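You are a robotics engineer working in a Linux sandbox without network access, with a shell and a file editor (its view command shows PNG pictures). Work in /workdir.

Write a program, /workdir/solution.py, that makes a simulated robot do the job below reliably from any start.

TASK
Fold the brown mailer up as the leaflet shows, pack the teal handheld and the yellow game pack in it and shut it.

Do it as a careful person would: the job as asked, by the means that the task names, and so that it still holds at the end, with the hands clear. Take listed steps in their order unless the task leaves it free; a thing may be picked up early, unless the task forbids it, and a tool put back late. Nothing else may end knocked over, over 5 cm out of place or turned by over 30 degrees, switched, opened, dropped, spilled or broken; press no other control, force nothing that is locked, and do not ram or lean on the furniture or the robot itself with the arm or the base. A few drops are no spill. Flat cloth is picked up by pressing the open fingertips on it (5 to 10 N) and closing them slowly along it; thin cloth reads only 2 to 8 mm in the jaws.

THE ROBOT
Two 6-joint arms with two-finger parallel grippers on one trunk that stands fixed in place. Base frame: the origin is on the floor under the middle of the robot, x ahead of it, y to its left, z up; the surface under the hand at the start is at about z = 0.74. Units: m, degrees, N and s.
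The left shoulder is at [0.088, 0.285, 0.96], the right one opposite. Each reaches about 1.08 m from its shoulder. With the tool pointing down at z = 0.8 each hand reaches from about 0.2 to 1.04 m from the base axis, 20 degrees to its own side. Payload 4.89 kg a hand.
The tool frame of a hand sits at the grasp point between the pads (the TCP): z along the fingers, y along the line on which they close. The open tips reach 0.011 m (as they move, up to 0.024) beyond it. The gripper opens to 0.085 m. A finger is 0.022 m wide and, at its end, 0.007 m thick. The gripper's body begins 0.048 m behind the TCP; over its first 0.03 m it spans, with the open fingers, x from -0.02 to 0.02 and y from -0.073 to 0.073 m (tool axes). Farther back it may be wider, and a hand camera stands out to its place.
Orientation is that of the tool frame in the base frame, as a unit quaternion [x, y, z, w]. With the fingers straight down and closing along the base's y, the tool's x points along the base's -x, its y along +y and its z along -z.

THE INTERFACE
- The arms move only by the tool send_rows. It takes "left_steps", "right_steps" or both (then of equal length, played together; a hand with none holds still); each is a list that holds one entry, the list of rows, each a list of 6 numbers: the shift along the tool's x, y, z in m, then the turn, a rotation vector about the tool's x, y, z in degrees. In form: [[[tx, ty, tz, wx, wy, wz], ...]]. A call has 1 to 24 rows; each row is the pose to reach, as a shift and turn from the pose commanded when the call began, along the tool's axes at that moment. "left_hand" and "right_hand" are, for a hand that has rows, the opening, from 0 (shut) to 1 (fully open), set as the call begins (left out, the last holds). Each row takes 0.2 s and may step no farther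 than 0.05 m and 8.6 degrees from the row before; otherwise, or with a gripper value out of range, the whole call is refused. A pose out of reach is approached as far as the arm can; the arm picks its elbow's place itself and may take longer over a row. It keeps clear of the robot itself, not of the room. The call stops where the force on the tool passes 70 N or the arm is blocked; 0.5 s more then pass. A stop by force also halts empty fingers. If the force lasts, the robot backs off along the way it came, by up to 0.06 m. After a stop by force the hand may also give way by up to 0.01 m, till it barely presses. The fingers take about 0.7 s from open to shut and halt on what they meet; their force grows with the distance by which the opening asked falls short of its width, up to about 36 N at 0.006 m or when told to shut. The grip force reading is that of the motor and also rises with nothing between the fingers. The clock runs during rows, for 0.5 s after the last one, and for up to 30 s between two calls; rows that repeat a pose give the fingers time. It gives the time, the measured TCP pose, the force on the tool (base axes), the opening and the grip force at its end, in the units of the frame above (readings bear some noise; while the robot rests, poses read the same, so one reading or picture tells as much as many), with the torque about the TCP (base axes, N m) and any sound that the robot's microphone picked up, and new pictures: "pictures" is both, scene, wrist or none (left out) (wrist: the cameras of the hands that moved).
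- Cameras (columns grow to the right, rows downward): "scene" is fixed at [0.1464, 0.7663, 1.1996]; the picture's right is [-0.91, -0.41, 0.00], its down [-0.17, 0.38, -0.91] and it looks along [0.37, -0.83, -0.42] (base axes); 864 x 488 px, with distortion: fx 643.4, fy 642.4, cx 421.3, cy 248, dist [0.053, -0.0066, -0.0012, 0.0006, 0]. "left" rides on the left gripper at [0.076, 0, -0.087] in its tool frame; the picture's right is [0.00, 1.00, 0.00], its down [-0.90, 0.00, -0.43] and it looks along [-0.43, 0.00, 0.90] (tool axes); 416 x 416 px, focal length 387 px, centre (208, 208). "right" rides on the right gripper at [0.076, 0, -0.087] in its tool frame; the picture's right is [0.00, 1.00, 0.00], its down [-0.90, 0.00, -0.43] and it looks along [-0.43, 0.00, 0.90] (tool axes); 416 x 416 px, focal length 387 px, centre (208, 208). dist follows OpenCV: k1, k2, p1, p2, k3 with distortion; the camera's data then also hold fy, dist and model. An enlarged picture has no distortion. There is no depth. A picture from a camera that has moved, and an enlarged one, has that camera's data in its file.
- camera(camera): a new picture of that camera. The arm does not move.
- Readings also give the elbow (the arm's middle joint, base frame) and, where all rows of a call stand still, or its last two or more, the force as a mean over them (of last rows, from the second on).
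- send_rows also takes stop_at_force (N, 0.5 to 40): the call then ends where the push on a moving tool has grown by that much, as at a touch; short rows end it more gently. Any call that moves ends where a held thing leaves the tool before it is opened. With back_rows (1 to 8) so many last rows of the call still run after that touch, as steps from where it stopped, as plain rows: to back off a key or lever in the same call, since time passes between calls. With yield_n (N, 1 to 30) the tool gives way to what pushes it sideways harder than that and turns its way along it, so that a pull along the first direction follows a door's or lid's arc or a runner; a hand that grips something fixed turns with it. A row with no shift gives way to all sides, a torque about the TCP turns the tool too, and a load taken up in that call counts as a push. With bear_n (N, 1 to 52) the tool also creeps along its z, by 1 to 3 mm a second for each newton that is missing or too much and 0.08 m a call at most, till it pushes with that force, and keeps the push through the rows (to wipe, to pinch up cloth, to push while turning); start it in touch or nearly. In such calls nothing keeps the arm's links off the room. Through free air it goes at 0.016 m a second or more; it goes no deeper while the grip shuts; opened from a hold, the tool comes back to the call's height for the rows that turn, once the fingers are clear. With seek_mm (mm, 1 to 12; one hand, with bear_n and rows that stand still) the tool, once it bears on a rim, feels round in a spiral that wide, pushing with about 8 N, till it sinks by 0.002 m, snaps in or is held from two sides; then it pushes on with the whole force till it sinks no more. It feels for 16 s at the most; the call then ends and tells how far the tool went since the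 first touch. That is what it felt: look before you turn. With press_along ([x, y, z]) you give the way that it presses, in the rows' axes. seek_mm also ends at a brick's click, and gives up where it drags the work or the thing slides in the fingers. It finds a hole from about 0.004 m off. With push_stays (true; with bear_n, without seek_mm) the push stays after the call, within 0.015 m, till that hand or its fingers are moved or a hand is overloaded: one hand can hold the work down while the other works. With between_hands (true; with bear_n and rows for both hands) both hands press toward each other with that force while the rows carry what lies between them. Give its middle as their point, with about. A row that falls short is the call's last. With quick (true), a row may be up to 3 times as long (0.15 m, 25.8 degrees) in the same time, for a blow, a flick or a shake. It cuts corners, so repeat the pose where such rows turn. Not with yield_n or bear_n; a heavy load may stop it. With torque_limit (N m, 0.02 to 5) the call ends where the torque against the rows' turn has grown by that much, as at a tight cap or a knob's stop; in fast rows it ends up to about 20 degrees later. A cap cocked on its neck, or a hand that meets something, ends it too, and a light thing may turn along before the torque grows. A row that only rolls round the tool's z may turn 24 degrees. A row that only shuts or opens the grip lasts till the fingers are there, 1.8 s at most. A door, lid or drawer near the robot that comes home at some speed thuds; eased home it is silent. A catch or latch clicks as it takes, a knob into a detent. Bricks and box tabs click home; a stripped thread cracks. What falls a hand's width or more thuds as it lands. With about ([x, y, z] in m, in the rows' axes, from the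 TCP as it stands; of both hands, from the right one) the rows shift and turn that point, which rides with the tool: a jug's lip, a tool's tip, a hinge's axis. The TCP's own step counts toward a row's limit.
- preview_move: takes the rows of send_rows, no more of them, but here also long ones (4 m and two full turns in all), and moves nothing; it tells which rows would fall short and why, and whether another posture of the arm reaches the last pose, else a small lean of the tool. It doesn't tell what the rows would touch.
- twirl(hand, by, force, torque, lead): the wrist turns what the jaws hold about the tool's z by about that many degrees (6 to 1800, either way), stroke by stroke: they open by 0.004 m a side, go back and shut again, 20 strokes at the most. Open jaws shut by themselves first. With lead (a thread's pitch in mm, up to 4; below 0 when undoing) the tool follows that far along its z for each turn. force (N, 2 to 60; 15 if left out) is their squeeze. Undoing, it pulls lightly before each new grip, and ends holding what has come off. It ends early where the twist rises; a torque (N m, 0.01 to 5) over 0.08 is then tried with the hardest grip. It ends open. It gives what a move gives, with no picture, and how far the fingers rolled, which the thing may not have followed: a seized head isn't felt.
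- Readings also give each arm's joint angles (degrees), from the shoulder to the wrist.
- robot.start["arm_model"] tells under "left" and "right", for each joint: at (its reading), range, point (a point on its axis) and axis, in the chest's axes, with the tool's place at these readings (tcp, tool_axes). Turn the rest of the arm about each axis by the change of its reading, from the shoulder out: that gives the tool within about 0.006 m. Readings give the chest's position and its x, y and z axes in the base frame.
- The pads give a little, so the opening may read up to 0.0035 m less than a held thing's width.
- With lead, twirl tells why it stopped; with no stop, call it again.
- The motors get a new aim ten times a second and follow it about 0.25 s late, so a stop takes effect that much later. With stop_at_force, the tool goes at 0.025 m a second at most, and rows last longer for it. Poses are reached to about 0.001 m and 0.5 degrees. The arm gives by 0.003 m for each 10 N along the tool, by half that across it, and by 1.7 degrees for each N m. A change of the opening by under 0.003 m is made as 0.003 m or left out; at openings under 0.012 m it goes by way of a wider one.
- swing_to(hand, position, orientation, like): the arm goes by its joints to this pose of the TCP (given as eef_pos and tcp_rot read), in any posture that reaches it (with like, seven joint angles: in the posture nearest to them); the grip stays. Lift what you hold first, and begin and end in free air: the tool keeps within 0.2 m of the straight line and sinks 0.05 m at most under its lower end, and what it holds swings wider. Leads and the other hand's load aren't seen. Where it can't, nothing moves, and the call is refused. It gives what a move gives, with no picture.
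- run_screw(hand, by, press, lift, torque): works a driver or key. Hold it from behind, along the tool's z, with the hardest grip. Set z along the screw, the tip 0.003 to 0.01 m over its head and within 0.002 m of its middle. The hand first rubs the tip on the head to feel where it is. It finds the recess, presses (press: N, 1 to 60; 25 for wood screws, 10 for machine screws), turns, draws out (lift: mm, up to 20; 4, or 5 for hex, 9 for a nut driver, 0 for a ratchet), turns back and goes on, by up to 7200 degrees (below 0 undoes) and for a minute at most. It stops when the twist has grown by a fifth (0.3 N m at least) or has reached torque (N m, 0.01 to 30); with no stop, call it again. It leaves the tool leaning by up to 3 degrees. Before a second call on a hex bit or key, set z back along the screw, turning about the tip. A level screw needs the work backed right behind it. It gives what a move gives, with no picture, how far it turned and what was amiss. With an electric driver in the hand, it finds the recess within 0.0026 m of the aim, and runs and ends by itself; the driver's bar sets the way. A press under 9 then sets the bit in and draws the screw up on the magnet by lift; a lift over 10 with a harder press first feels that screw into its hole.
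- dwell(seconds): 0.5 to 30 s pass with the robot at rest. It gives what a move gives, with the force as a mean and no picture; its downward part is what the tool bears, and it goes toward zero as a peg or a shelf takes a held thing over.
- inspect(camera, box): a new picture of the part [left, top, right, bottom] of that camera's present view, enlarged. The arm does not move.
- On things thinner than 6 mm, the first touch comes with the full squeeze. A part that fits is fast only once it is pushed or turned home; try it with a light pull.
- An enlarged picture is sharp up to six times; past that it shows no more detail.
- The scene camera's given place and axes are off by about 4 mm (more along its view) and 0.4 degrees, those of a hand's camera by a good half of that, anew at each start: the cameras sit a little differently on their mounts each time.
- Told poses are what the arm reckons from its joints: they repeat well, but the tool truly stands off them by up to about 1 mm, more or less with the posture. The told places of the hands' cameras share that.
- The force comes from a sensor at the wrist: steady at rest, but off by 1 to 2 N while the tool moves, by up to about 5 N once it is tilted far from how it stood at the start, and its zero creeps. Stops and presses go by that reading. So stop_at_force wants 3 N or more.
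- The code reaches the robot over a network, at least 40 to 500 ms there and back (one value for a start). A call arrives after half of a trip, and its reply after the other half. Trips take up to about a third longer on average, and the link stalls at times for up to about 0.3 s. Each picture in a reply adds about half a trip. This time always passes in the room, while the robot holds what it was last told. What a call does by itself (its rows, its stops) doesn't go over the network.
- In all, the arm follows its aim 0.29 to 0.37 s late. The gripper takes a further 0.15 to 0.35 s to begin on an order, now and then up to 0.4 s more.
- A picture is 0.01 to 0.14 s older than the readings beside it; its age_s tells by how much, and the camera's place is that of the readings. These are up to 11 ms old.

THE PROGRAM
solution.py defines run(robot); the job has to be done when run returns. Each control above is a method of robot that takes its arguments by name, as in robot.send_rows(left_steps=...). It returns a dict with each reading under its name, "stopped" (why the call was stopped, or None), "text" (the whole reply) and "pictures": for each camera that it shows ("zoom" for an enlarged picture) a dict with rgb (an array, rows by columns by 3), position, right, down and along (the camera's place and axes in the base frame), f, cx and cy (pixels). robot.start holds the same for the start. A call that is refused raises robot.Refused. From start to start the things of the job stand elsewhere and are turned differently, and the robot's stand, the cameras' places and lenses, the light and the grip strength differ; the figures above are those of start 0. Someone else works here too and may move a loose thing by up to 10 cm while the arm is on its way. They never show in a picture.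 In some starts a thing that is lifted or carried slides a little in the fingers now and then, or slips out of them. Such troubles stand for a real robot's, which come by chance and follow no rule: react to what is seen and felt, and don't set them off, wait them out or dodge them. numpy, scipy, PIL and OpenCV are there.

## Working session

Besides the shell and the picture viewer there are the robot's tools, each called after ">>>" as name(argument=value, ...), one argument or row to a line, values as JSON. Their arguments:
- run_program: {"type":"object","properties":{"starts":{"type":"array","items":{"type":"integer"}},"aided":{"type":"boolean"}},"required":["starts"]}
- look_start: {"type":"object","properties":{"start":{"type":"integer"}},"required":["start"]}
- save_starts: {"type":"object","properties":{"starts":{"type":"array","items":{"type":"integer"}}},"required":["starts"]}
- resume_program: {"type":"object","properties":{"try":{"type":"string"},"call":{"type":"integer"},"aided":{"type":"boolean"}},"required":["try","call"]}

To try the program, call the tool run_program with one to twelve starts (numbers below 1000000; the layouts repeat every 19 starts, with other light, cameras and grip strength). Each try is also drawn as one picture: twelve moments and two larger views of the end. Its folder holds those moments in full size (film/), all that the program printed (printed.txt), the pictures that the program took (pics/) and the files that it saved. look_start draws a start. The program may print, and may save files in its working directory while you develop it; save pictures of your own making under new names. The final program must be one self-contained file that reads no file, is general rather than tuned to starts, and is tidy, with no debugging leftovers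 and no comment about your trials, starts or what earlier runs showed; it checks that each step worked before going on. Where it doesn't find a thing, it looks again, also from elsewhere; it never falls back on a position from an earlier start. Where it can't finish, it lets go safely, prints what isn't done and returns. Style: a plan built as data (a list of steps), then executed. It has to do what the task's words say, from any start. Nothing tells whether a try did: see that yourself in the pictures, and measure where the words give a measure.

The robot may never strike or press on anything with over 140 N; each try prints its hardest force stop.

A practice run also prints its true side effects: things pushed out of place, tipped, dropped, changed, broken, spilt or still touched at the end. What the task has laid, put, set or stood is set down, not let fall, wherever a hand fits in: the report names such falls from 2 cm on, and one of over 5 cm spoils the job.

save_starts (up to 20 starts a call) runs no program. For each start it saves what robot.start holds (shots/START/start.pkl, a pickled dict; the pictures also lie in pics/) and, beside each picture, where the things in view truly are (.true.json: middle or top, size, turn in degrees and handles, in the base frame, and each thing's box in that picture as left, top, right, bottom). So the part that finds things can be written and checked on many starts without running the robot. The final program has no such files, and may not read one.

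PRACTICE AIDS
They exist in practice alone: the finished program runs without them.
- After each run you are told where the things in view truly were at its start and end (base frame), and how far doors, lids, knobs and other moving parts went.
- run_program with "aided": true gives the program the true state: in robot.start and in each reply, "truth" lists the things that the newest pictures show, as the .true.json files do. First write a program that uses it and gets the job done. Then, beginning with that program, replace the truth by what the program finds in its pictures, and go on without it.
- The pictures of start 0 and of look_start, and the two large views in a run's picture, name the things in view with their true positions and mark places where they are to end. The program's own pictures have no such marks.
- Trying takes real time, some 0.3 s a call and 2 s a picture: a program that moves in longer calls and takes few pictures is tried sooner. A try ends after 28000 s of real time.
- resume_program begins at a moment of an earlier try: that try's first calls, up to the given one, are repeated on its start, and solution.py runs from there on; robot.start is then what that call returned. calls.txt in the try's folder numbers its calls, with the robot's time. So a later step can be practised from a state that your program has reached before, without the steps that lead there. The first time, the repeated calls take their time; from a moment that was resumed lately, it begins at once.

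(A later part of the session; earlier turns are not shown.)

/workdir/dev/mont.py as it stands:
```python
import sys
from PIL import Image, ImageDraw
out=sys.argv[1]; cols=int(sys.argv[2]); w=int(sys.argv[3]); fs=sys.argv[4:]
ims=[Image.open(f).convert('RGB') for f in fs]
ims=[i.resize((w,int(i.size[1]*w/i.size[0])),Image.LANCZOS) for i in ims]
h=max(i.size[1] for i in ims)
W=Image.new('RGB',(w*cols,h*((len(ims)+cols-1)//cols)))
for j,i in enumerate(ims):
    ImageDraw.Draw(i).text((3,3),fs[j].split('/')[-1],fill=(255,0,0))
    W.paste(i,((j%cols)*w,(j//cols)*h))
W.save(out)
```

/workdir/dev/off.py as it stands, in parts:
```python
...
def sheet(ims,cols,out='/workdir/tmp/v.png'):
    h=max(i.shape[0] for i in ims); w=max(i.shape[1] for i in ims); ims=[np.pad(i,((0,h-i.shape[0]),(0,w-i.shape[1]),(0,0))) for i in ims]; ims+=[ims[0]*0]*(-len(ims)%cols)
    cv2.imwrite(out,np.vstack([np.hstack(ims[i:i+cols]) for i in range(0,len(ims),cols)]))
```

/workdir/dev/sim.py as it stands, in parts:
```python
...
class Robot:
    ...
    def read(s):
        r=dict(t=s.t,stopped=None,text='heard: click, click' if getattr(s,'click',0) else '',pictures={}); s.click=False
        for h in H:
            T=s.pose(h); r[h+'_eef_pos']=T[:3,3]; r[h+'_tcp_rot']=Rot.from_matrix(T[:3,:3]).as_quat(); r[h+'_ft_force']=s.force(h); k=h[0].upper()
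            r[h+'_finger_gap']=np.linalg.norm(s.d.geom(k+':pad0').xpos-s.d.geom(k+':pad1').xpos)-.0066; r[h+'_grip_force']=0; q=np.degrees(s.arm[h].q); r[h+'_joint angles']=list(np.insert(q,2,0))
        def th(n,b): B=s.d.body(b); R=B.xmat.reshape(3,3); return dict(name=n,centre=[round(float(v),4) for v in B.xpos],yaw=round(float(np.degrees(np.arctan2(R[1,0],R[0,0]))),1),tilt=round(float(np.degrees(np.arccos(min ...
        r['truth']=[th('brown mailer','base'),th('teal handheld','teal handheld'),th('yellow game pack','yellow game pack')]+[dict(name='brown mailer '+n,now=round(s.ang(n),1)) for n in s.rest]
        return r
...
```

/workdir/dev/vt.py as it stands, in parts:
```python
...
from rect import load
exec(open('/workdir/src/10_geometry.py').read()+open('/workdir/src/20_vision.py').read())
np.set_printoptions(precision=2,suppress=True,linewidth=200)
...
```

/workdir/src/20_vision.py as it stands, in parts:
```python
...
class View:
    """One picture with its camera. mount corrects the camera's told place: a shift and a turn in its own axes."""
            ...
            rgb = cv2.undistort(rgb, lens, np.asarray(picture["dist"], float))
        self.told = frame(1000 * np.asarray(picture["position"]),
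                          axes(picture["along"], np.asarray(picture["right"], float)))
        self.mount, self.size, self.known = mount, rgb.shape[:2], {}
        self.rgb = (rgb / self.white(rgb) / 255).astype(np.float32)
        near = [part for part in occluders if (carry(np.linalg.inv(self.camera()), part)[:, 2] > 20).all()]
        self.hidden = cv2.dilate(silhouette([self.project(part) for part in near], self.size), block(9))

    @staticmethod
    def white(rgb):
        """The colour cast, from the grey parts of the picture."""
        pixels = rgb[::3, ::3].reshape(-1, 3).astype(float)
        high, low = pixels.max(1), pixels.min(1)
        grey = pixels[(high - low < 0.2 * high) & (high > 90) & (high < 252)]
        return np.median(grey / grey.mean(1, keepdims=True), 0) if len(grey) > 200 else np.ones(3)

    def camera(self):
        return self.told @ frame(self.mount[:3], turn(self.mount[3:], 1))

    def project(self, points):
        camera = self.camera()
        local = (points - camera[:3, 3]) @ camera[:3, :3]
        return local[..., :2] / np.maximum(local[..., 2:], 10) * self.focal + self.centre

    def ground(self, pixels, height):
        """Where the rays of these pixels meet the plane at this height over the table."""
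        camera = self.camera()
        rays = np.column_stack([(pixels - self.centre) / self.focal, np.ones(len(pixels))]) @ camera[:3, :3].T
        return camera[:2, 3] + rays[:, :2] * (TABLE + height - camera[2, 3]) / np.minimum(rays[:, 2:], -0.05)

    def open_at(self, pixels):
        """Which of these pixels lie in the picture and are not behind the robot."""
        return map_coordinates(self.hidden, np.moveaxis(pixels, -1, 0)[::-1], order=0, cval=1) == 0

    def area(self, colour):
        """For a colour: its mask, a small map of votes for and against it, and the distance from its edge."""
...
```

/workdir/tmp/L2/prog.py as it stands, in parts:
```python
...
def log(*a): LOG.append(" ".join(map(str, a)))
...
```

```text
truly, parts that move: brown mailer right lid wing turns from 90 (shut) to 0 (open) degrees: 0 at the start, 0 to 165.2 on the way, 95.3 at the end; brown mailer left lid wing turns from 90 (shut) to 0 (open) degrees: 0 at the start, 0 to 164.8 on the way, 95.1 at the end; brown mailer tuck flap turns from 90 (shut) to 0 (open) degrees: -0 at the start, -13.5 to 119.9 on the way, 88.2 at the end; brown mailer left back ear turns from 90 (shut) to 0 (open) degrees: 0 at the start, -53.3 to 157.8 on the way, 89.5 at the end; brown mailer lid turns from 90 (shut) to 0 (open) degrees: -0 at the start, -55 to 91.4 on the way, 91.4 at the end; brown mailer right back ear turns from 90 (shut) to 0 (open) degrees: 0 at the start, -53.3 to 149.6 on the way, 89.5 at the end; brown mailer left inner wall turns from 90 (shut) to 0 (open) degrees: 0 at the start, 0 to 140.1 on the way, 90.3 at the end; brown mailer left wall top turns from 90 (shut) to 0 (open) degrees: 0 at the start, 0 to 94.1 on the way, 89 at the end
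The mailer is folded, packed and shut.

start 12984: the program ran to its end; ended at 782 s after 370 calls; force stops 0; side effects: none; picture: runs/073_start12984/film.png
truly, at the start (base frame, m): brown mailer middle [0.386, 0.003, 0.741], turned -97.0 degrees; teal handheld middle [0.615, -0.2, 0.749], turned 21.0 degrees; brown mailer inside top [0.39, 0.002, 0.743], turned -97.0 degrees; yellow game pack middle [0.522, 0.257, 0.748], turned -34.0 degrees; brown mailer left lid wing middle [0.568, 0.088, 0.741], turned to 0.0 degrees (shut 90.0, open 0.0); brown mailer left back ear middle [0.484, 0.109, 0.741], turned to 0.0 degrees (shut 90.0, open 0.0); brown mailer left inner wall middle [0.408, 0.192, 0.741], turned to 0.0 degrees (shut 90.0, open 0.0); brown mailer left wall top middle [0.405, 0.16, 0.741], turned to 0.0 degrees (shut 90.0, open 0.0); brown mailer left outer wall middle [0.401, 0.127, 0.741], turned to -0.0 degrees (shut 90.0, open 0.0); brown mailer right lid wing middle [0.543, -0.123, 0.741], turned to 0.0 degrees (shut 90.0, open 0.0); yellow cloth middle [0.64, -0.414, 0.756], its own corners [[0.615, -0.345, 0.741], [0.564, -0.428, 0.741], [0.694, -0.533, 0.741], [0.734, -0.355, 0.741]], 34% lying open; brown mailer lid middle [0.555, -0.018, 0.741], turned to -0.0 degrees (shut 90.0, open 0.0); brown mailer right back ear middle [0.456, -0.124, 0.741], turned to 0.0 degrees (shut 90.0, open 0.0); brown mailer tuck flap middle [0.635, -0.027, 0.741], turned to -0.0 degrees (shut 90.0, open 0.0); brown mailer back wall middle [0.471, -0.008, 0.741], turned to -0.0 degrees (shut 90.0, open 0.0); brown mailer right inner wall middle [0.363, -0.187, 0.741], turned to 0.0 degrees (shut 90.0, open 0.0)
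truly, at the end (base frame, m): brown mailer middle [0.418, -0.001, 0.741], turned -90.0 degrees; teal handheld middle [0.446, -0.001, 0.752], turned 90.0 degrees; brown mailer inside top [0.422, -0.001, 0.743], turned -90.0 degrees; yellow game pack middle [0.394, 0.012, 0.751], turned -90.0 degrees; brown mailer left wall top middle [0.417, 0.091, 0.8], turned to 93.1 degrees (shut 90.0, open 0.0); brown mailer right wall top middle [0.418, -0.094, 0.8], turned to 91.8 degrees (shut 90.0, open 0.0); brown mailer right front ear middle [0.387, -0.094, 0.77], turned to 89.5 degrees (shut 90.0, open 0.0); brown mailer right lid wing middle [0.419, -0.084, 0.777], turned to 94.6 degrees (shut 90.0, open 0.0); brown mailer left lid wing middle [0.418, 0.081, 0.777], turned to 95.6 degrees (shut 90.0, open 0.0); brown mailer lid middle [0.418, -0.001, 0.798], turned to 91.3 degrees (shut 90.0, open 0.0); brown mailer left outer wall middle [0.417, 0.095, 0.771], turned to 89.5 degrees (shut 90.0, open 0.0); brown mailer right outer wall middle [0.418, -0.097, 0.771], turned to 89.5 degrees (shut 90.0, open 0.0); brown mailer right inner wall middle [0.418, -0.09, 0.771], turned to 87.5 degrees (shut 90.0, open 0.0); brown mailer left inner wall middle [0.417, 0.088, 0.771], turned to 86.2 degrees (shut 90.0, open 0.0); brown mailer front wall middle [0.361, -0.002, 0.771], turned to 89.3 degrees (shut 90.0, open 0.0); brown mailer tuck flap middle [0.364, -0.002, 0.77], turned to 88.3 degrees (shut 90.0, open 0.0)
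truly, parts that move: brown mailer left lid wing turns from 90 (shut) to 0 (open) degrees: 0 at the start, 0 to 166.3 on the way, 95.6 at the end; brown mailer left back ear turns from 90 (shut) to 0 (open) degrees: 0 at the start, -60.6 to 156.6 on the way, 89.5 at the end; brown mailer left inner wall turns from 90 (shut) to 0 (open) degrees: 0 at the start, 0 to 140.1 on the way, 86.2 at the end; brown mailer left wall top turns from 90 (shut) to 0 (open) degrees: 0 at the start, 0 to 94.5 on the way, 93.1 at the end; brown mailer left outer wall turns from 90 (shut) to 0 (open) degrees: -0 at the start, -0.1 to 90.5 on the way, 89.5 at the end; brown mailer right lid wing turns from 90 (shut) to 0 (open) degrees: 0 at the start, 0 to 165.3 on the way, 94.6 at the end; brown mailer lid turns from 90 (shut) to 0 (open) degrees: -0 at the start, -57.1 to 91.3 on the way, 91.3 at the end; brown mailer right back ear turns from 90 (shut) to 0 (open) degrees: 0 at the start, -60.6 to 151.4 on the way, 89.5 at the end
The mailer is folded, packed and shut.

start 13317: the program ran to its end; ended at 823 s after 368 calls; force stops 0; side effects: none; picture: runs/073_start13317/film.png
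truly, at the start (base frame, m): brown mailer middle [0.313, -0.005, 0.741], turned -93.0 degrees; teal handheld middle [0.517, -0.277, 0.749], turned 110.0 degrees; brown mailer inside top [0.317, -0.005, 0.743], turned -93.0 degrees; yellow game pack middle [0.424, 0.194, 0.748], turned -64.0 degrees; brown mailer left lid wing middle [0.489, 0.092, 0.741], turned to 0.0 degrees (shut 90.0, open 0.0); mailer leaflet middle [0.715, -0.158, 0.873], turned -92.0 degrees; yellow cloth middle [0.54, -0.463, 0.756], its own corners [[0.515, -0.395, 0.741], [0.464, -0.478, 0.741], [0.594, -0.583, 0.741], [0.634, -0.405, 0.741]], 34% lying open; brown mailer tuck flap middle [0.564, -0.018, 0.741], turned to -0.0 degrees (shut 90.0, open 0.0); brown mailer left back ear middle [0.403, 0.108, 0.741], turned to 0.0 degrees (shut 90.0, open 0.0); brown mailer lid middle [0.483, -0.014, 0.741], turned to -0.0 degrees (shut 90.0, open 0.0); brown mailer right lid wing middle [0.478, -0.12, 0.741], turned to 0.0 degrees (shut 90.0, open 0.0); brown mailer left inner wall middle [0.323, 0.185, 0.741], turned to 0.0 degrees (shut 90.0, open 0.0); brown mailer back wall middle [0.399, -0.009, 0.741], turned to -0.0 degrees (shut 90.0, open 0.0); brown mailer left wall top middle [0.321, 0.153, 0.741], turned to 0.0 degrees (shut 90.0, open 0.0); brown mailer left outer wall middle [0.319, 0.12, 0.741], turned to -0.0 degrees (shut 90.0, open 0.0); brown mailer right back ear middle [0.391, -0.127, 0.741], turned to 0.0 degrees (shut 90.0, open 0.0)
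truly, at the end (base frame, m): brown mailer middle [0.387, -0.002, 0.741], turned -90.0 degrees; teal handheld middle [0.415, -0.002, 0.752], turned 90.0 degrees; brown mailer inside top [0.391, -0.002, 0.743], turned -90.0 degrees; yellow game pack middle [0.362, 0.015, 0.751], turned -90.0 degrees; brown mailer right wall top middle [0.387, -0.094, 0.801], turned to 89.9 degrees (shut 90.0, open 0.0); brown mailer left wall top middle [0.387, 0.091, 0.8], turned to 92.0 degrees (shut 90.0, open 0.0); brown mailer right front ear middle [0.355, -0.094, 0.77], turned to 89.5 degrees (shut 90.0, open 0.0); brown mailer right lid wing middle [0.387, -0.084, 0.777], turned to 96.2 degrees (shut 90.0, open 0.0); brown mailer left lid wing middle [0.387, 0.082, 0.777], turned to 91.6 degrees (shut 90.0, open 0.0); brown mailer lid middle [0.387, -0.002, 0.798], turned to 91.3 degrees (shut 90.0, open 0.0); brown mailer right outer wall middle [0.387, -0.098, 0.771], turned to 89.5 degrees (shut 90.0, open 0.0); brown mailer right inner wall middle [0.387, -0.091, 0.772], turned to 89.4 degrees (shut 90.0, open 0.0); brown mailer left outer wall middle [0.387, 0.094, 0.771], turned to 89.5 degrees (shut 90.0, open 0.0); brown mailer left inner wall middle [0.387, 0.087, 0.771], turned to 87.3 degrees (shut 90.0, open 0.0); brown mailer front wall middle [0.33, -0.002, 0.771], turned to 89.3 degrees (shut 90.0, open 0.0); brown mailer tuck flap middle [0.333, -0.002, 0.77], turned to 88.3 degrees (shut 90.0, open 0.0)
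truly, parts that move: brown mailer left lid wing turns from 90 (shut) to 0 (open) degrees: 0 at the start, 0 to 161.1 on the way, 91.6 at the end; brown mailer tuck flap turns from 90 (shut) to 0 (open) degrees: -0 at the start, -13.1 to 119.9 on the way, 88.3 at the end; brown mailer left back ear turns from 90 (shut) to 0 (open) degrees: 0 at the start, -62 to 155.3 on the way, 90.4 at the end; brown mailer lid turns from 90 (shut) to 0 (open) degrees: -0 at the start, -56.8 to 91.3 on the way, 91.3 at the end; brown mailer right lid wing turns from 90 (shut) to 0 (open) degrees: 0 at the start, 0 to 168.9 on the way, 96.2 at the end; brown mailer left inner wall turns from 90 (shut) to 0 (open) degrees: 0 at the start, 0 to 140.1 on the way, 87.3 at the end; brown mailer back wall turns from 90 (shut) to 0 (open) degrees: -0 at the start, -0 to 156 on the way, 91.1 at the end; brown mailer left wall top turns from 90 (shut) to 0 (open) degrees: 0 at the start, 0 to 95 on the way, 92 at the end
The mailer is folded, packed and shut.
```

```bash
cd /workdir; python3 dev/mont.py tmp/v.png 4 320 $(ls runs/073_start2011/pics/*.png | head -8) $(ls runs/073_start10459/pics/*.png | head -8)
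```

```text
(no output)
```

View /workdir/tmp/v.png

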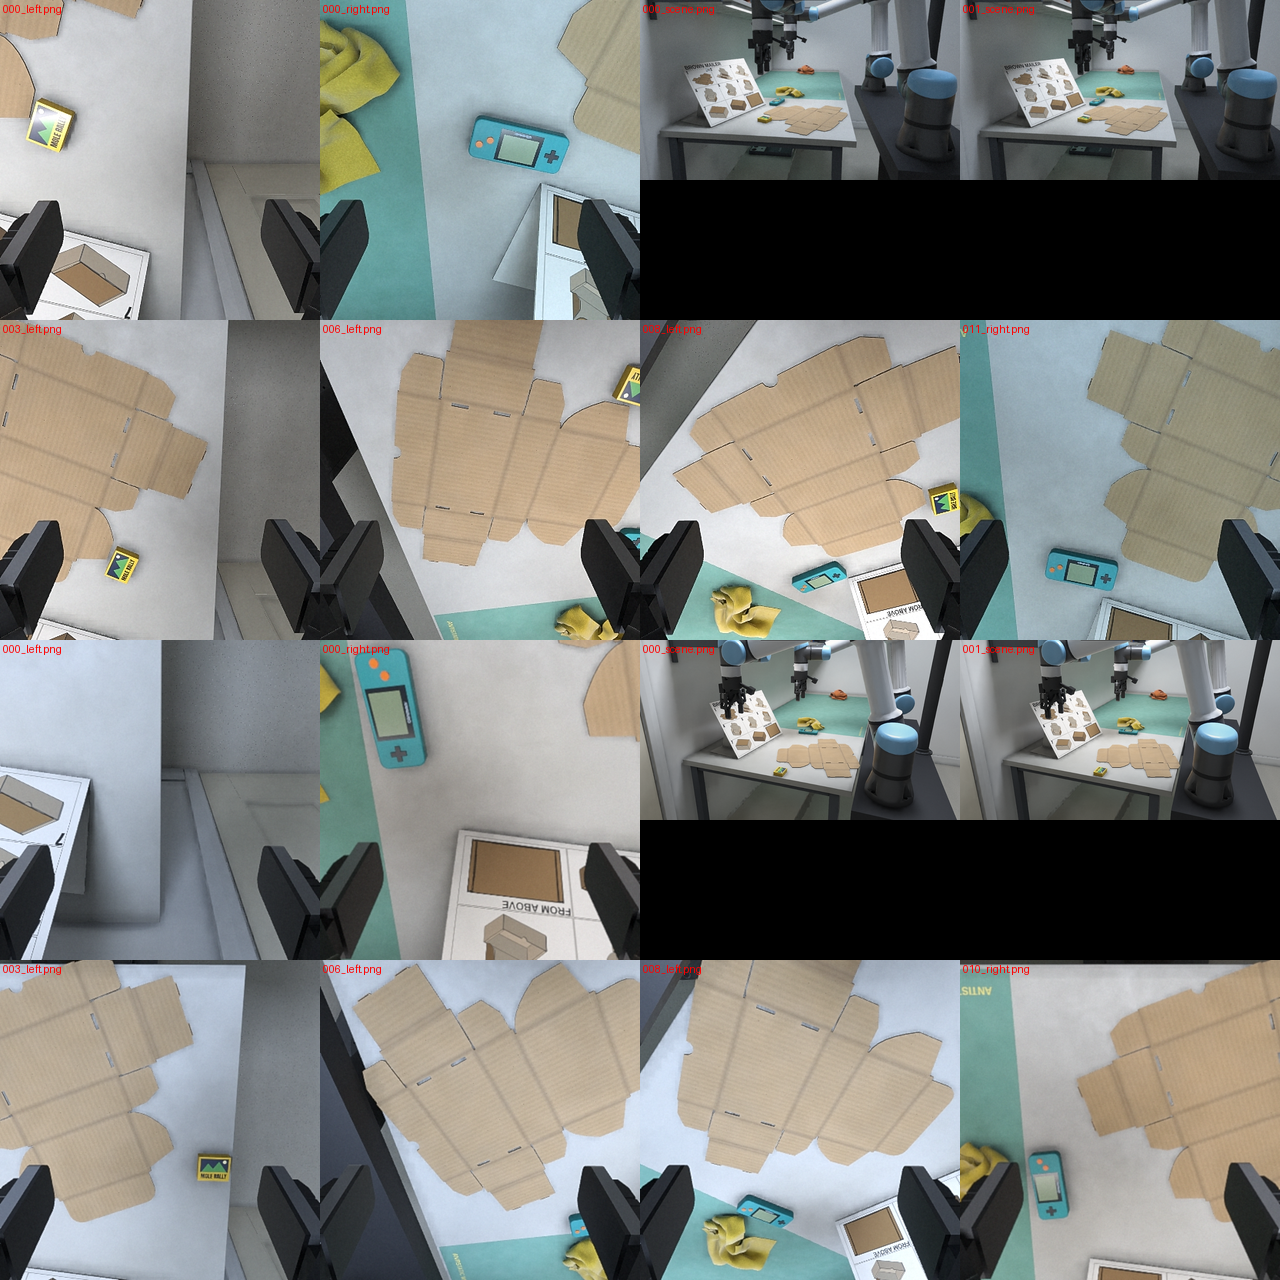

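```bash
cd /workdir; cat > dev/pics.py <<'E'
"""Loads the pictures that a run took."""
import sys,json; sys.path.insert(0,'/workdir/dev')
from off import *
def load(f):
    j=json.load(open(f[:-4]+'.json')); j['rgb']=cv2.imread(f)[:,:,::-1].copy(); return j
E
cat > tmp/a.py <<'E'
import sys; sys.path.insert(0,'/workdir/dev')
from pics import *
ims=[]
for run,names in (('073_start2011',['006_left','011_right']),('073_start10459',['006_left','010_right'])):
    for n in names:
        p=load(f'runs/{run}/pics/{n}.png'); v=View(p,np.zeros(6),[])
        px=p['rgb'][::3,::3].reshape(-1,3).astype(float); hi,lo=px.max(1),px.min(1)
        hsv=cv2.cvtColor(cv2.GaussianBlur(v.rgb,(0,0),2),cv2.COLOR_RGB2HSV)
        pt={'006_left':(208,170),'011_right':(320,180),'010_right':(320,130)}[n]
        print(run,n,'white',View.white(p['rgb']),'raw card',p['rgb'][pt[1]-9:pt[1]+9,pt[0]-9:pt[0]+9].mean((0,1)),'hsv',hsv[pt[1],pt[0]])
        ims+= [(np.clip(v.rgb,0,1)[:,:,::-1]*255).astype(np.uint8), np.dstack([v.area('brown')[0]*255]*3).astype(np.uint8)]
print({k:v for k,v in p.items() if k!='rgb'})
sheet([cv2.resize(i,(300,300)) for i in ims],4)
E
python3 tmp/a.py
```

```text
073_start2011 006_left white [0.99 1.   1.01] raw card [188.87 165.24 136.78] hsv [32.09  0.29  0.75]
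073_start2011 011_right white [0.92 1.03 1.06] raw card [145.77 142.91 121.85] hsv [33.47  0.28  0.63]
073_start10459 006_left white [1.09 1.01 0.9 ] raw card [191.24 177.26 157.33] hsv [47.17  0.01  0.69]
073_start10459 010_right white [1.01 1.   0.99] raw card [187.61 162.06 130.48] hsv [33.86  0.29  0.73]
{'position': [0.2916, -0.0861, 1.2093], 'right': [-0.0, 1.0, -0.0015], 'down': [0.969, 0.0005, 0.247], 'along': [0.247, -0.0014, -0.969], 'f': 386.8, 'cx': 208.0, 'cy': 208.0, 'age_s': 0.072}
```

View /workdir/tmp/v.png

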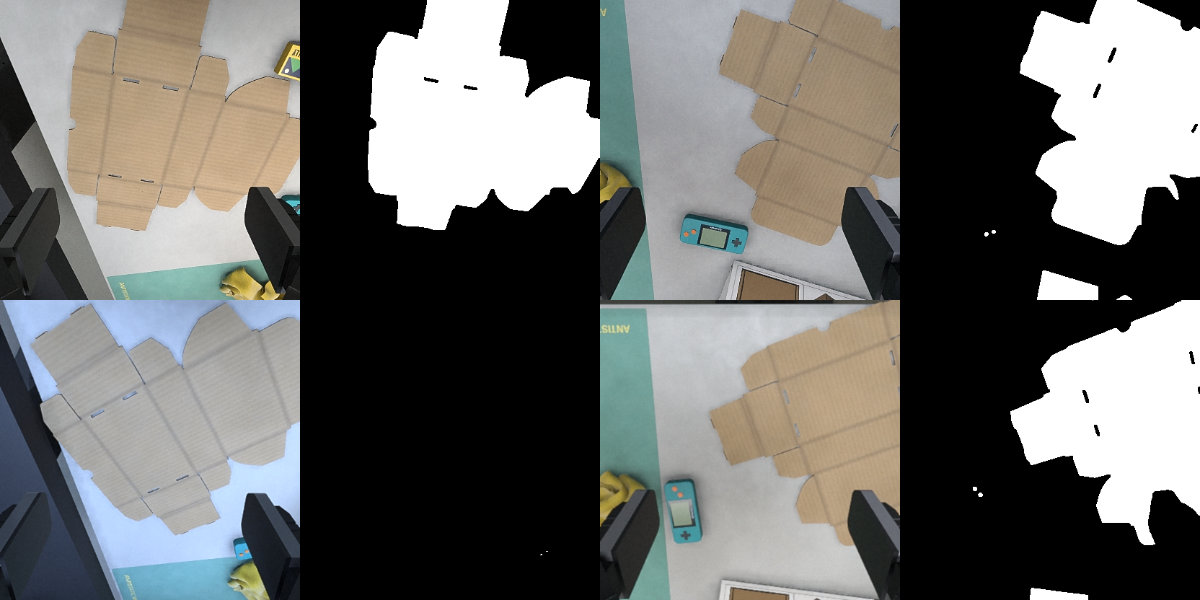

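>>> save_starts(
  starts=[500,501,502,503,504,505,506,507,508,509,510,511,512,513,514,515,516,517,518,519],
)

```text
shots/500: start.pkl, pics/000_scene.true.json, pics/000_right.true.json, pics/000_left.true.json
shots/501: start.pkl, pics/000_scene.true.json, pics/000_right.true.json, pics/000_left.true.json
shots/502: start.pkl, pics/000_scene.true.json, pics/000_right.true.json, pics/000_left.true.json
shots/503: start.pkl, pics/000_scene.true.json, pics/000_right.true.json, pics/000_left.true.json
shots/504: start.pkl, pics/000_scene.true.json, pics/000_right.true.json, pics/000_left.true.json
shots/505: start.pkl, pics/000_scene.true.json, pics/000_right.true.json, pics/000_left.true.json
shots/506: start.pkl, pics/000_scene.true.json, pics/000_right.true.json, pics/000_left.true.json
shots/507: start.pkl, pics/000_scene.true.json, pics/000_right.true.json, pics/000_left.true.json
shots/508: start.pkl, pics/000_scene.true.json, pics/000_right.true.json, pics/000_left.true.json
shots/509: start.pkl, pics/000_scene.true.json, pics/000_right.true.json, pics/000_left.true.json
shots/510: start.pkl, pics/000_scene.true.json, pics/000_right.true.json, pics/000_left.true.json
shots/511: start.pkl, pics/000_scene.true.json, pics/000_right.true.json, pics/000_left.true.json
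shots/512: start.pkl, pics/000_scene.true.json, pics/000_right.true.json, pics/000_left.true.json
shots/513: start.pkl, pics/000_scene.true.json, pics/000_right.true.json, pics/000_left.true.json
shots/514: start.pkl, pics/000_scene.true.json, pics/000_right.true.json, pics/000_left.true.json
shots/515: start.pkl, pics/000_scene.true.json, pics/000_right.true.json, pics/000_left.true.json
shots/516: start.pkl, pics/000_scene.true.json, pics/000_right.true.json, pics/000_left.true.json
shots/517: start.pkl, pics/000_scene.true.json, pics/000_right.true.json, pics/000_left.true.json
shots/518: start.pkl, pics/000_scene.true.json, pics/000_right.true.json, pics/000_left.true.json
shots/519: start.pkl, pics/000_scene.true.json, pics/000_right.true.json, pics/000_left.true.json
```

>>> save_starts(
  starts=[520,521,522,523,524,525,526,527,528,529,530,531,532,533,534,535,536,537,538,539],
)

```text
shots/520: start.pkl, pics/000_scene.true.json, pics/000_right.true.json, pics/000_left.true.json
shots/521: start.pkl, pics/000_scene.true.json, pics/000_right.true.json, pics/000_left.true.json
shots/522: start.pkl, pics/000_scene.true.json, pics/000_right.true.json, pics/000_left.true.json
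shots/523: start.pkl, pics/000_scene.true.json, pics/000_right.true.json, pics/000_left.true.json
shots/524: start.pkl, pics/000_scene.true.json, pics/000_right.true.json, pics/000_left.true.json
shots/525: start.pkl, pics/000_scene.true.json, pics/000_right.true.json, pics/000_left.true.json
shots/526: start.pkl, pics/000_scene.true.json, pics/000_right.true.json, pics/000_left.true.json
shots/527: start.pkl, pics/000_scene.true.json, pics/000_right.true.json, pics/000_left.true.json
shots/528: start.pkl, pics/000_scene.true.json, pics/000_right.true.json, pics/000_left.true.json
shots/529: start.pkl, pics/000_scene.true.json, pics/000_right.true.json, pics/000_left.true.json
shots/530: start.pkl, pics/000_scene.true.json, pics/000_right.true.json, pics/000_left.true.json
shots/531: start.pkl, pics/000_scene.true.json, pics/000_right.true.json, pics/000_left.true.json
shots/532: start.pkl, pics/000_scene.true.json, pics/000_right.true.json, pics/000_left.true.json
shots/533: start.pkl, pics/000_scene.true.json, pics/000_right.true.json, pics/000_left.true.json
shots/534: start.pkl, pics/000_scene.true.json, pics/000_right.true.json, pics/000_left.true.json
shots/535: start.pkl, pics/000_scene.true.json, pics/000_right.true.json, pics/000_left.true.json
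shots/536: start.pkl, pics/000_scene.true.json, pics/000_right.true.json, pics/000_left.true.json
shots/537: start.pkl, pics/000_scene.true.json, pics/000_right.true.json, pics/000_left.true.json
shots/538: start.pkl, pics/000_scene.true.json, pics/000_right.true.json, pics/000_left.true.json
shots/539: start.pkl, pics/000_scene.true.json, pics/000_right.true.json, pics/000_left.true.json
```

```bash
cd /workdir; ls shots | tr '\n' ' '; ls shots/500 shots/500/pics; nproc
```

```text
0 1 10 11 12 13 14 15 16 17 18 2 3 4 5 500 501 502 503 504 505 506 507 508 509 510 511 512 513 514 515 516 517 518 519 520 521 522 523 524 525 526 527 528 529 530 531 532 533 534 535 536 537 538 539 6 7 8 9 shots/500:
pics
start.pkl

shots/500/pics:
000_left.json
000_left.png
000_left.true.json
000_right.json
000_right.png
000_right.true.json
000_scene.json
000_scene.png
000_scene.true.json
2
```

```bash
cd /workdir; cat > dev/white.py <<'E'
import sys; sys.path.insert(0,'/workdir/dev')
from pics import *
def white2(rgb):
    pixels = cv2.blur(rgb, (5, 5))[::4, ::4].reshape(-1, 3) + 1.0
    tints = np.log(pixels / pixels[:, 1:2])
    pale = tints[(abs(tints).max(1) < 0.24) & (pixels.max(1) > 90) & (pixels.min(1) < 245)]
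    if len(pale) < 100:
        return np.ones(3)
    blueness = pale[:, 2] - pale[:, 0]
    cast = np.median(pale[blueness >= np.percentile(blueness, 75)], 0)
    for _ in range(3):
        cast = np.median(pale[np.linalg.norm(pale - cast, axis=1) < 0.08], 0)
    return np.exp(cast) / np.exp(cast).mean()
def tint(w): return np.log(w[[0,2]]/w[1])
if __name__=='__main__':
    rows=[]
    for d in sorted(glob.glob('runs/07[123]_*')):
        for cam in ('left','right'):
            fs=sorted(glob.glob(f'{d}/pics/*_{cam}.png')); P=[cv2.imread(f)[:,:,::-1].copy() for f in fs]
            o=np.array([tint(View.white(p)) for p in P]); n=np.array([tint(white2(p)) for p in P]); m=np.median(n,0)
            b=[np.percentile(p.min(2),85) for p in P]
            rows.append((d[5:],cam,m,abs(o-m).max(),abs(n-m).max(),fs[abs(n-m).max(1).argmax()].split('/')[-1],np.min(b),np.max(b)))
    rows.sort(key=lambda r:-max(r[3],r[4]))
    for r in rows[:12]: print(*r[:3],'old dev %.2f new dev %.2f'%r[3:5],*r[5:])
    M=np.array([r[2] for r in rows]); print('cast mean',M.mean(0),'sd',M.std(0),'min',M.min(0),'max',M.max(0),'corr',np.corrcoef(M.T)[0,1],'bright',min(r[6] for r in rows),max(r[7] for r in rows))
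    M=np.array([tint(white2(cv2.imread(f)[:,:,::-1].copy())) for c in ('left','right') for f in glob.glob(f'shots/*/pics/000_{c}.png')]); print(len(M),'cast mean',M.mean(0),'sd',M.std(0),'min',M.min(0),'max',M.max(0),'B-R',np.sort(M[:,1]-M[:,0])[[0,1,2,-3,-2,-1]])
E
python3 dev/white.py
```

```text
073_start8875 right [ 0.08 -0.05] old dev 0.02 new dev 0.31 010_right.png 129.0 182.0
073_start2011 right [-0.12  0.06] old dev 0.20 new dev 0.01 000_right.png 135.0 176.0
073_start10459 left [-0.06  0.07] old dev 0.19 new dev 0.01 052_left.png 172.0 214.0
071_start101 left [ 0.03 -0.02] old dev 0.04 new dev 0.04 000_left.png 146.0 213.0
071_start107 left [ 0.02 -0.06] old dev 0.03 new dev 0.03 019_left.png 169.0 207.0
073_start7342 right [0.02 0.  ] old dev 0.02 new dev 0.02 329_right.png 128.0 171.0
073_start3457 right [-0.03  0.03] old dev 0.02 new dev 0.02 357_right.png 117.0 178.0
072_start111 left [ 0.04 -0.02] old dev 0.02 new dev 0.02 003_left.png 173.0 221.0
073_start6608 right [ 0.01 -0.03] old dev 0.02 new dev 0.02 000_right.png 101.0 170.0
071_start101 right [0.02 0.  ] old dev 0.02 new dev 0.02 326_right.png 154.0 193.0
073_start9126 right [-0.02  0.01] old dev 0.02 new dev 0.02 320_right.png 139.0 183.0
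072_start111 right [-0.01  0.  ] old dev 0.02 new dev 0.02 363_right.png 123.0 180.0
cast mean [ 0.   -0.01] sd [0.03 0.03] min [-0.12 -0.07] max [0.08 0.07] corr -0.6695813498130001 bright 88.0 254.0
118 cast mean [ 0.   -0.02] sd [0.05 0.03] min [-0.22 -0.13] max [0.07 0.05] B-R [-0.14 -0.13 -0.12  0.11  0.12  0.12]
```

```bash
cd /workdir; python3 - <<'E'
p='src/20_vision.py'; s=open(p).read()
old=s[s.index('    @staticmethod\n    def white'):s.index('    def camera(self):')]
new='''    @staticmethod
    def white(rgb):
        """The colour cast, from the grey table.

        Under a blue cast the card looks grey too, but the table is always the bluer of the two.
        """
        pixels = cv2.blur(rgb, (5, 5))[::4, ::4].reshape(-1, 3) + 1.0
        tints = np.log(pixels / pixels[:, 1:2])
        blueness, greenness = tints @ (-1, 0, 1), tints @ (-0.5, 0, -0.5)
        pale = (abs(blueness) < 0.32) & (abs(greenness) < 0.11) & (pixels.max(1) > 80) & (pixels.min(1) < 245)
        if pale.sum() < 100:
            return np.ones(3)
        cast = np.percentile(blueness[pale], 85, method="nearest")
        for _ in range(3):
            grey = pale & (abs(blueness - cast) < 0.1)
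            cast = np.percentile(blueness[grey], 50, method="nearest")
        gains = np.exp(np.median(tints[grey], 0))
        return gains / gains.mean()

'''
open(p,'w').write(s.replace(old,new))
E
cat > dev/white.py <<'E'
import sys; sys.path.insert(0,'/workdir/dev')
from pics import *
def tint(w): return np.log(w[[0,2]]/w[1])
def recast(p,a,b,g): return np.clip(p*np.exp([a,0,b])*g,0,255).astype(np.uint8)
if __name__=='__main__':
    rows=[]; rng=np.random.default_rng(0); bad=[]; N=0
    for d in sorted(glob.glob('runs/07[123]_*')):
        for cam in ('left','right'):
            fs=sorted(glob.glob(f'{d}/pics/*_{cam}.png'))[1:]; P=[cv2.imread(f)[:,:,::-1].copy() for f in fs]
            n=np.array([tint(View.white(p)) for p in P]); m=np.median(n,0)
            rows.append((abs(n-m).max(),d[5:],cam,m))
            for f,p in zip(fs,P):
                t,g=rng.choice([-.24,.24]),rng.uniform(-.05,.05); goal=np.array([-t/2-g,t/2-g]); gain=rng.choice([.7,1,1.2])
                e=tint(View.white(recast(p,*(goal-m),gain)))-goal; N+=1
                if abs(e).max()>.04: bad.append((round(abs(e).max(),2),f,float(t),round(g,2),float(gain),e))
    for r in sorted(rows,key=lambda r:-r[0])[:4]: print(r)
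    print(len(bad),'of',N)
    for r in sorted(bad,key=lambda r:-r[0])[:12]: print(*r)
    M=np.array([tint(View.white(cv2.imread(f)[:,:,::-1].copy())) for c in ('left','right') for f in glob.glob(f'shots/*/pics/000_{c}.png')]+[r[3] for r in rows])
    print('blueness',np.sort(M[:,1]-M[:,0])[[0,1,2,-3,-2,-1]],'greenness',np.sort(-M.sum(1)/2)[[0,1,2,-3,-2,-1]])
E
python3 dev/white.py
```

```text
(np.float64(0.025493762953464477), '071_start107', 'left', array([ 0.02, -0.06]))
(np.float64(0.023953241022492872), '073_start7342', 'right', array([0.02, 0.  ]))
(np.float64(0.023256862164267235), '071_start101', 'right', array([0.02, 0.  ]))
(np.float64(0.023110482107940138), '073_start9126', 'right', array([-0.02,  0.01]))
37 of 1795
0.15 runs/073_start5193/pics/018_left.png -0.24 -0.05 1.2 [-0.15  0.  ]
0.14 runs/071_start101/pics/359_left.png -0.24 -0.04 1.2 [-0.14 -0.  ]
0.14 runs/071_start108/pics/033_right.png -0.24 -0.04 1.2 [-0.14 -0.01]
0.13 runs/071_start107/pics/179_right.png -0.24 -0.02 1.2 [-0.13  0.01]
0.13 runs/073_start5193/pics/076_left.png -0.24 -0.05 1.2 [-0.13 -0.  ]
0.12 runs/071_start101/pics/008_left.png -0.24 -0.04 1.2 [-0.12  0.  ]
0.12 runs/073_start3457/pics/074_left.png -0.24 -0.05 1.2 [-0.12  0.  ]
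0.11 runs/071_start106/pics/346_left.png -0.24 -0.0 1.2 [-0.11  0.01]
0.1 runs/071_start105/pics/374_right.png -0.24 -0.01 1.2 [-0.1   0.02]
0.1 runs/071_start108/pics/011_right.png -0.24 -0.02 1.2 [-0.1 -0. ]
0.1 runs/072_start118/pics/424_right.png -0.24 0.02 1.2 [-0.1   0.02]
0.1 runs/073_start10459/pics/055_left.png 0.24 -0.01 1.2 [ 0.  -0.1]
blueness [-0.2  -0.17 -0.15  0.12  0.13  0.18] greenness [-0.04 -0.04 -0.02  0.03  0.03  0.04]
```

```bash
cd /workdir && ls && wc -l src/*.py && diff <(cat src/*.py) solution.py
```

```text
__pycache__
dbg.sh
dev
final_071.py
l.sh
last.sh
loc.sh
lsum.sh
mk.sh
pics
r.sh
runs
shots
solution.py
src
src_bak_0445
src_bak_0540
src_bak_0700
start0
tmp
  183 src/10_geometry.py
  234 src/20_vision.py
  180 src/30_hands.py
  229 src/40_job.py
  324 src/50_folding.py
  185 src/60_packing.py
  132 src/70_plan.py
 1467 total
220,235c220,224
<         """The colour cast, from the grey table.
< 
<         Under a blue cast the card looks grey too, but the table is always the bluer of the two.
<         """
<         pixels = cv2.blur(rgb, (5, 5))[::4, ::4].reshape(-1, 3) + 1.0
<         tints = np.log(pixels / pixels[:, 1:2])
<         blueness, greenness = tints @ (-1, 0, 1), tints @ (-0.5, 0, -0.5)
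<         pale = (abs(blueness) < 0.32) & (abs(greenness) < 0.11) & (pixels.max(1) > 80) & (pixels.min(1) < 245)
<         if pale.sum() < 100:
<             return np.ones(3)
<         cast = np.percentile(blueness[pale], 85, method="nearest")
<         for _ in range(3):
<             grey = pale & (abs(blueness - cast) < 0.1)
<             cast = np.percentile(blueness[grey], 50, method="nearest")
<         gains = np.exp(np.median(tints[grey], 0))
<         return gains / gains.mean()
---
>         """The colour cast, from the grey parts of the picture."""
>         pixels = rgb[::3, ::3].reshape(-1, 3).astype(float)
>         high, low = pixels.max(1), pixels.min(1)
>         grey = pixels[(high - low < 0.2 * high) & (high > 90) & (high < 252)]
>         return np.median(grey / grey.mean(1, keepdims=True), 0) if len(grey) > 200 else np.ones(3)
```

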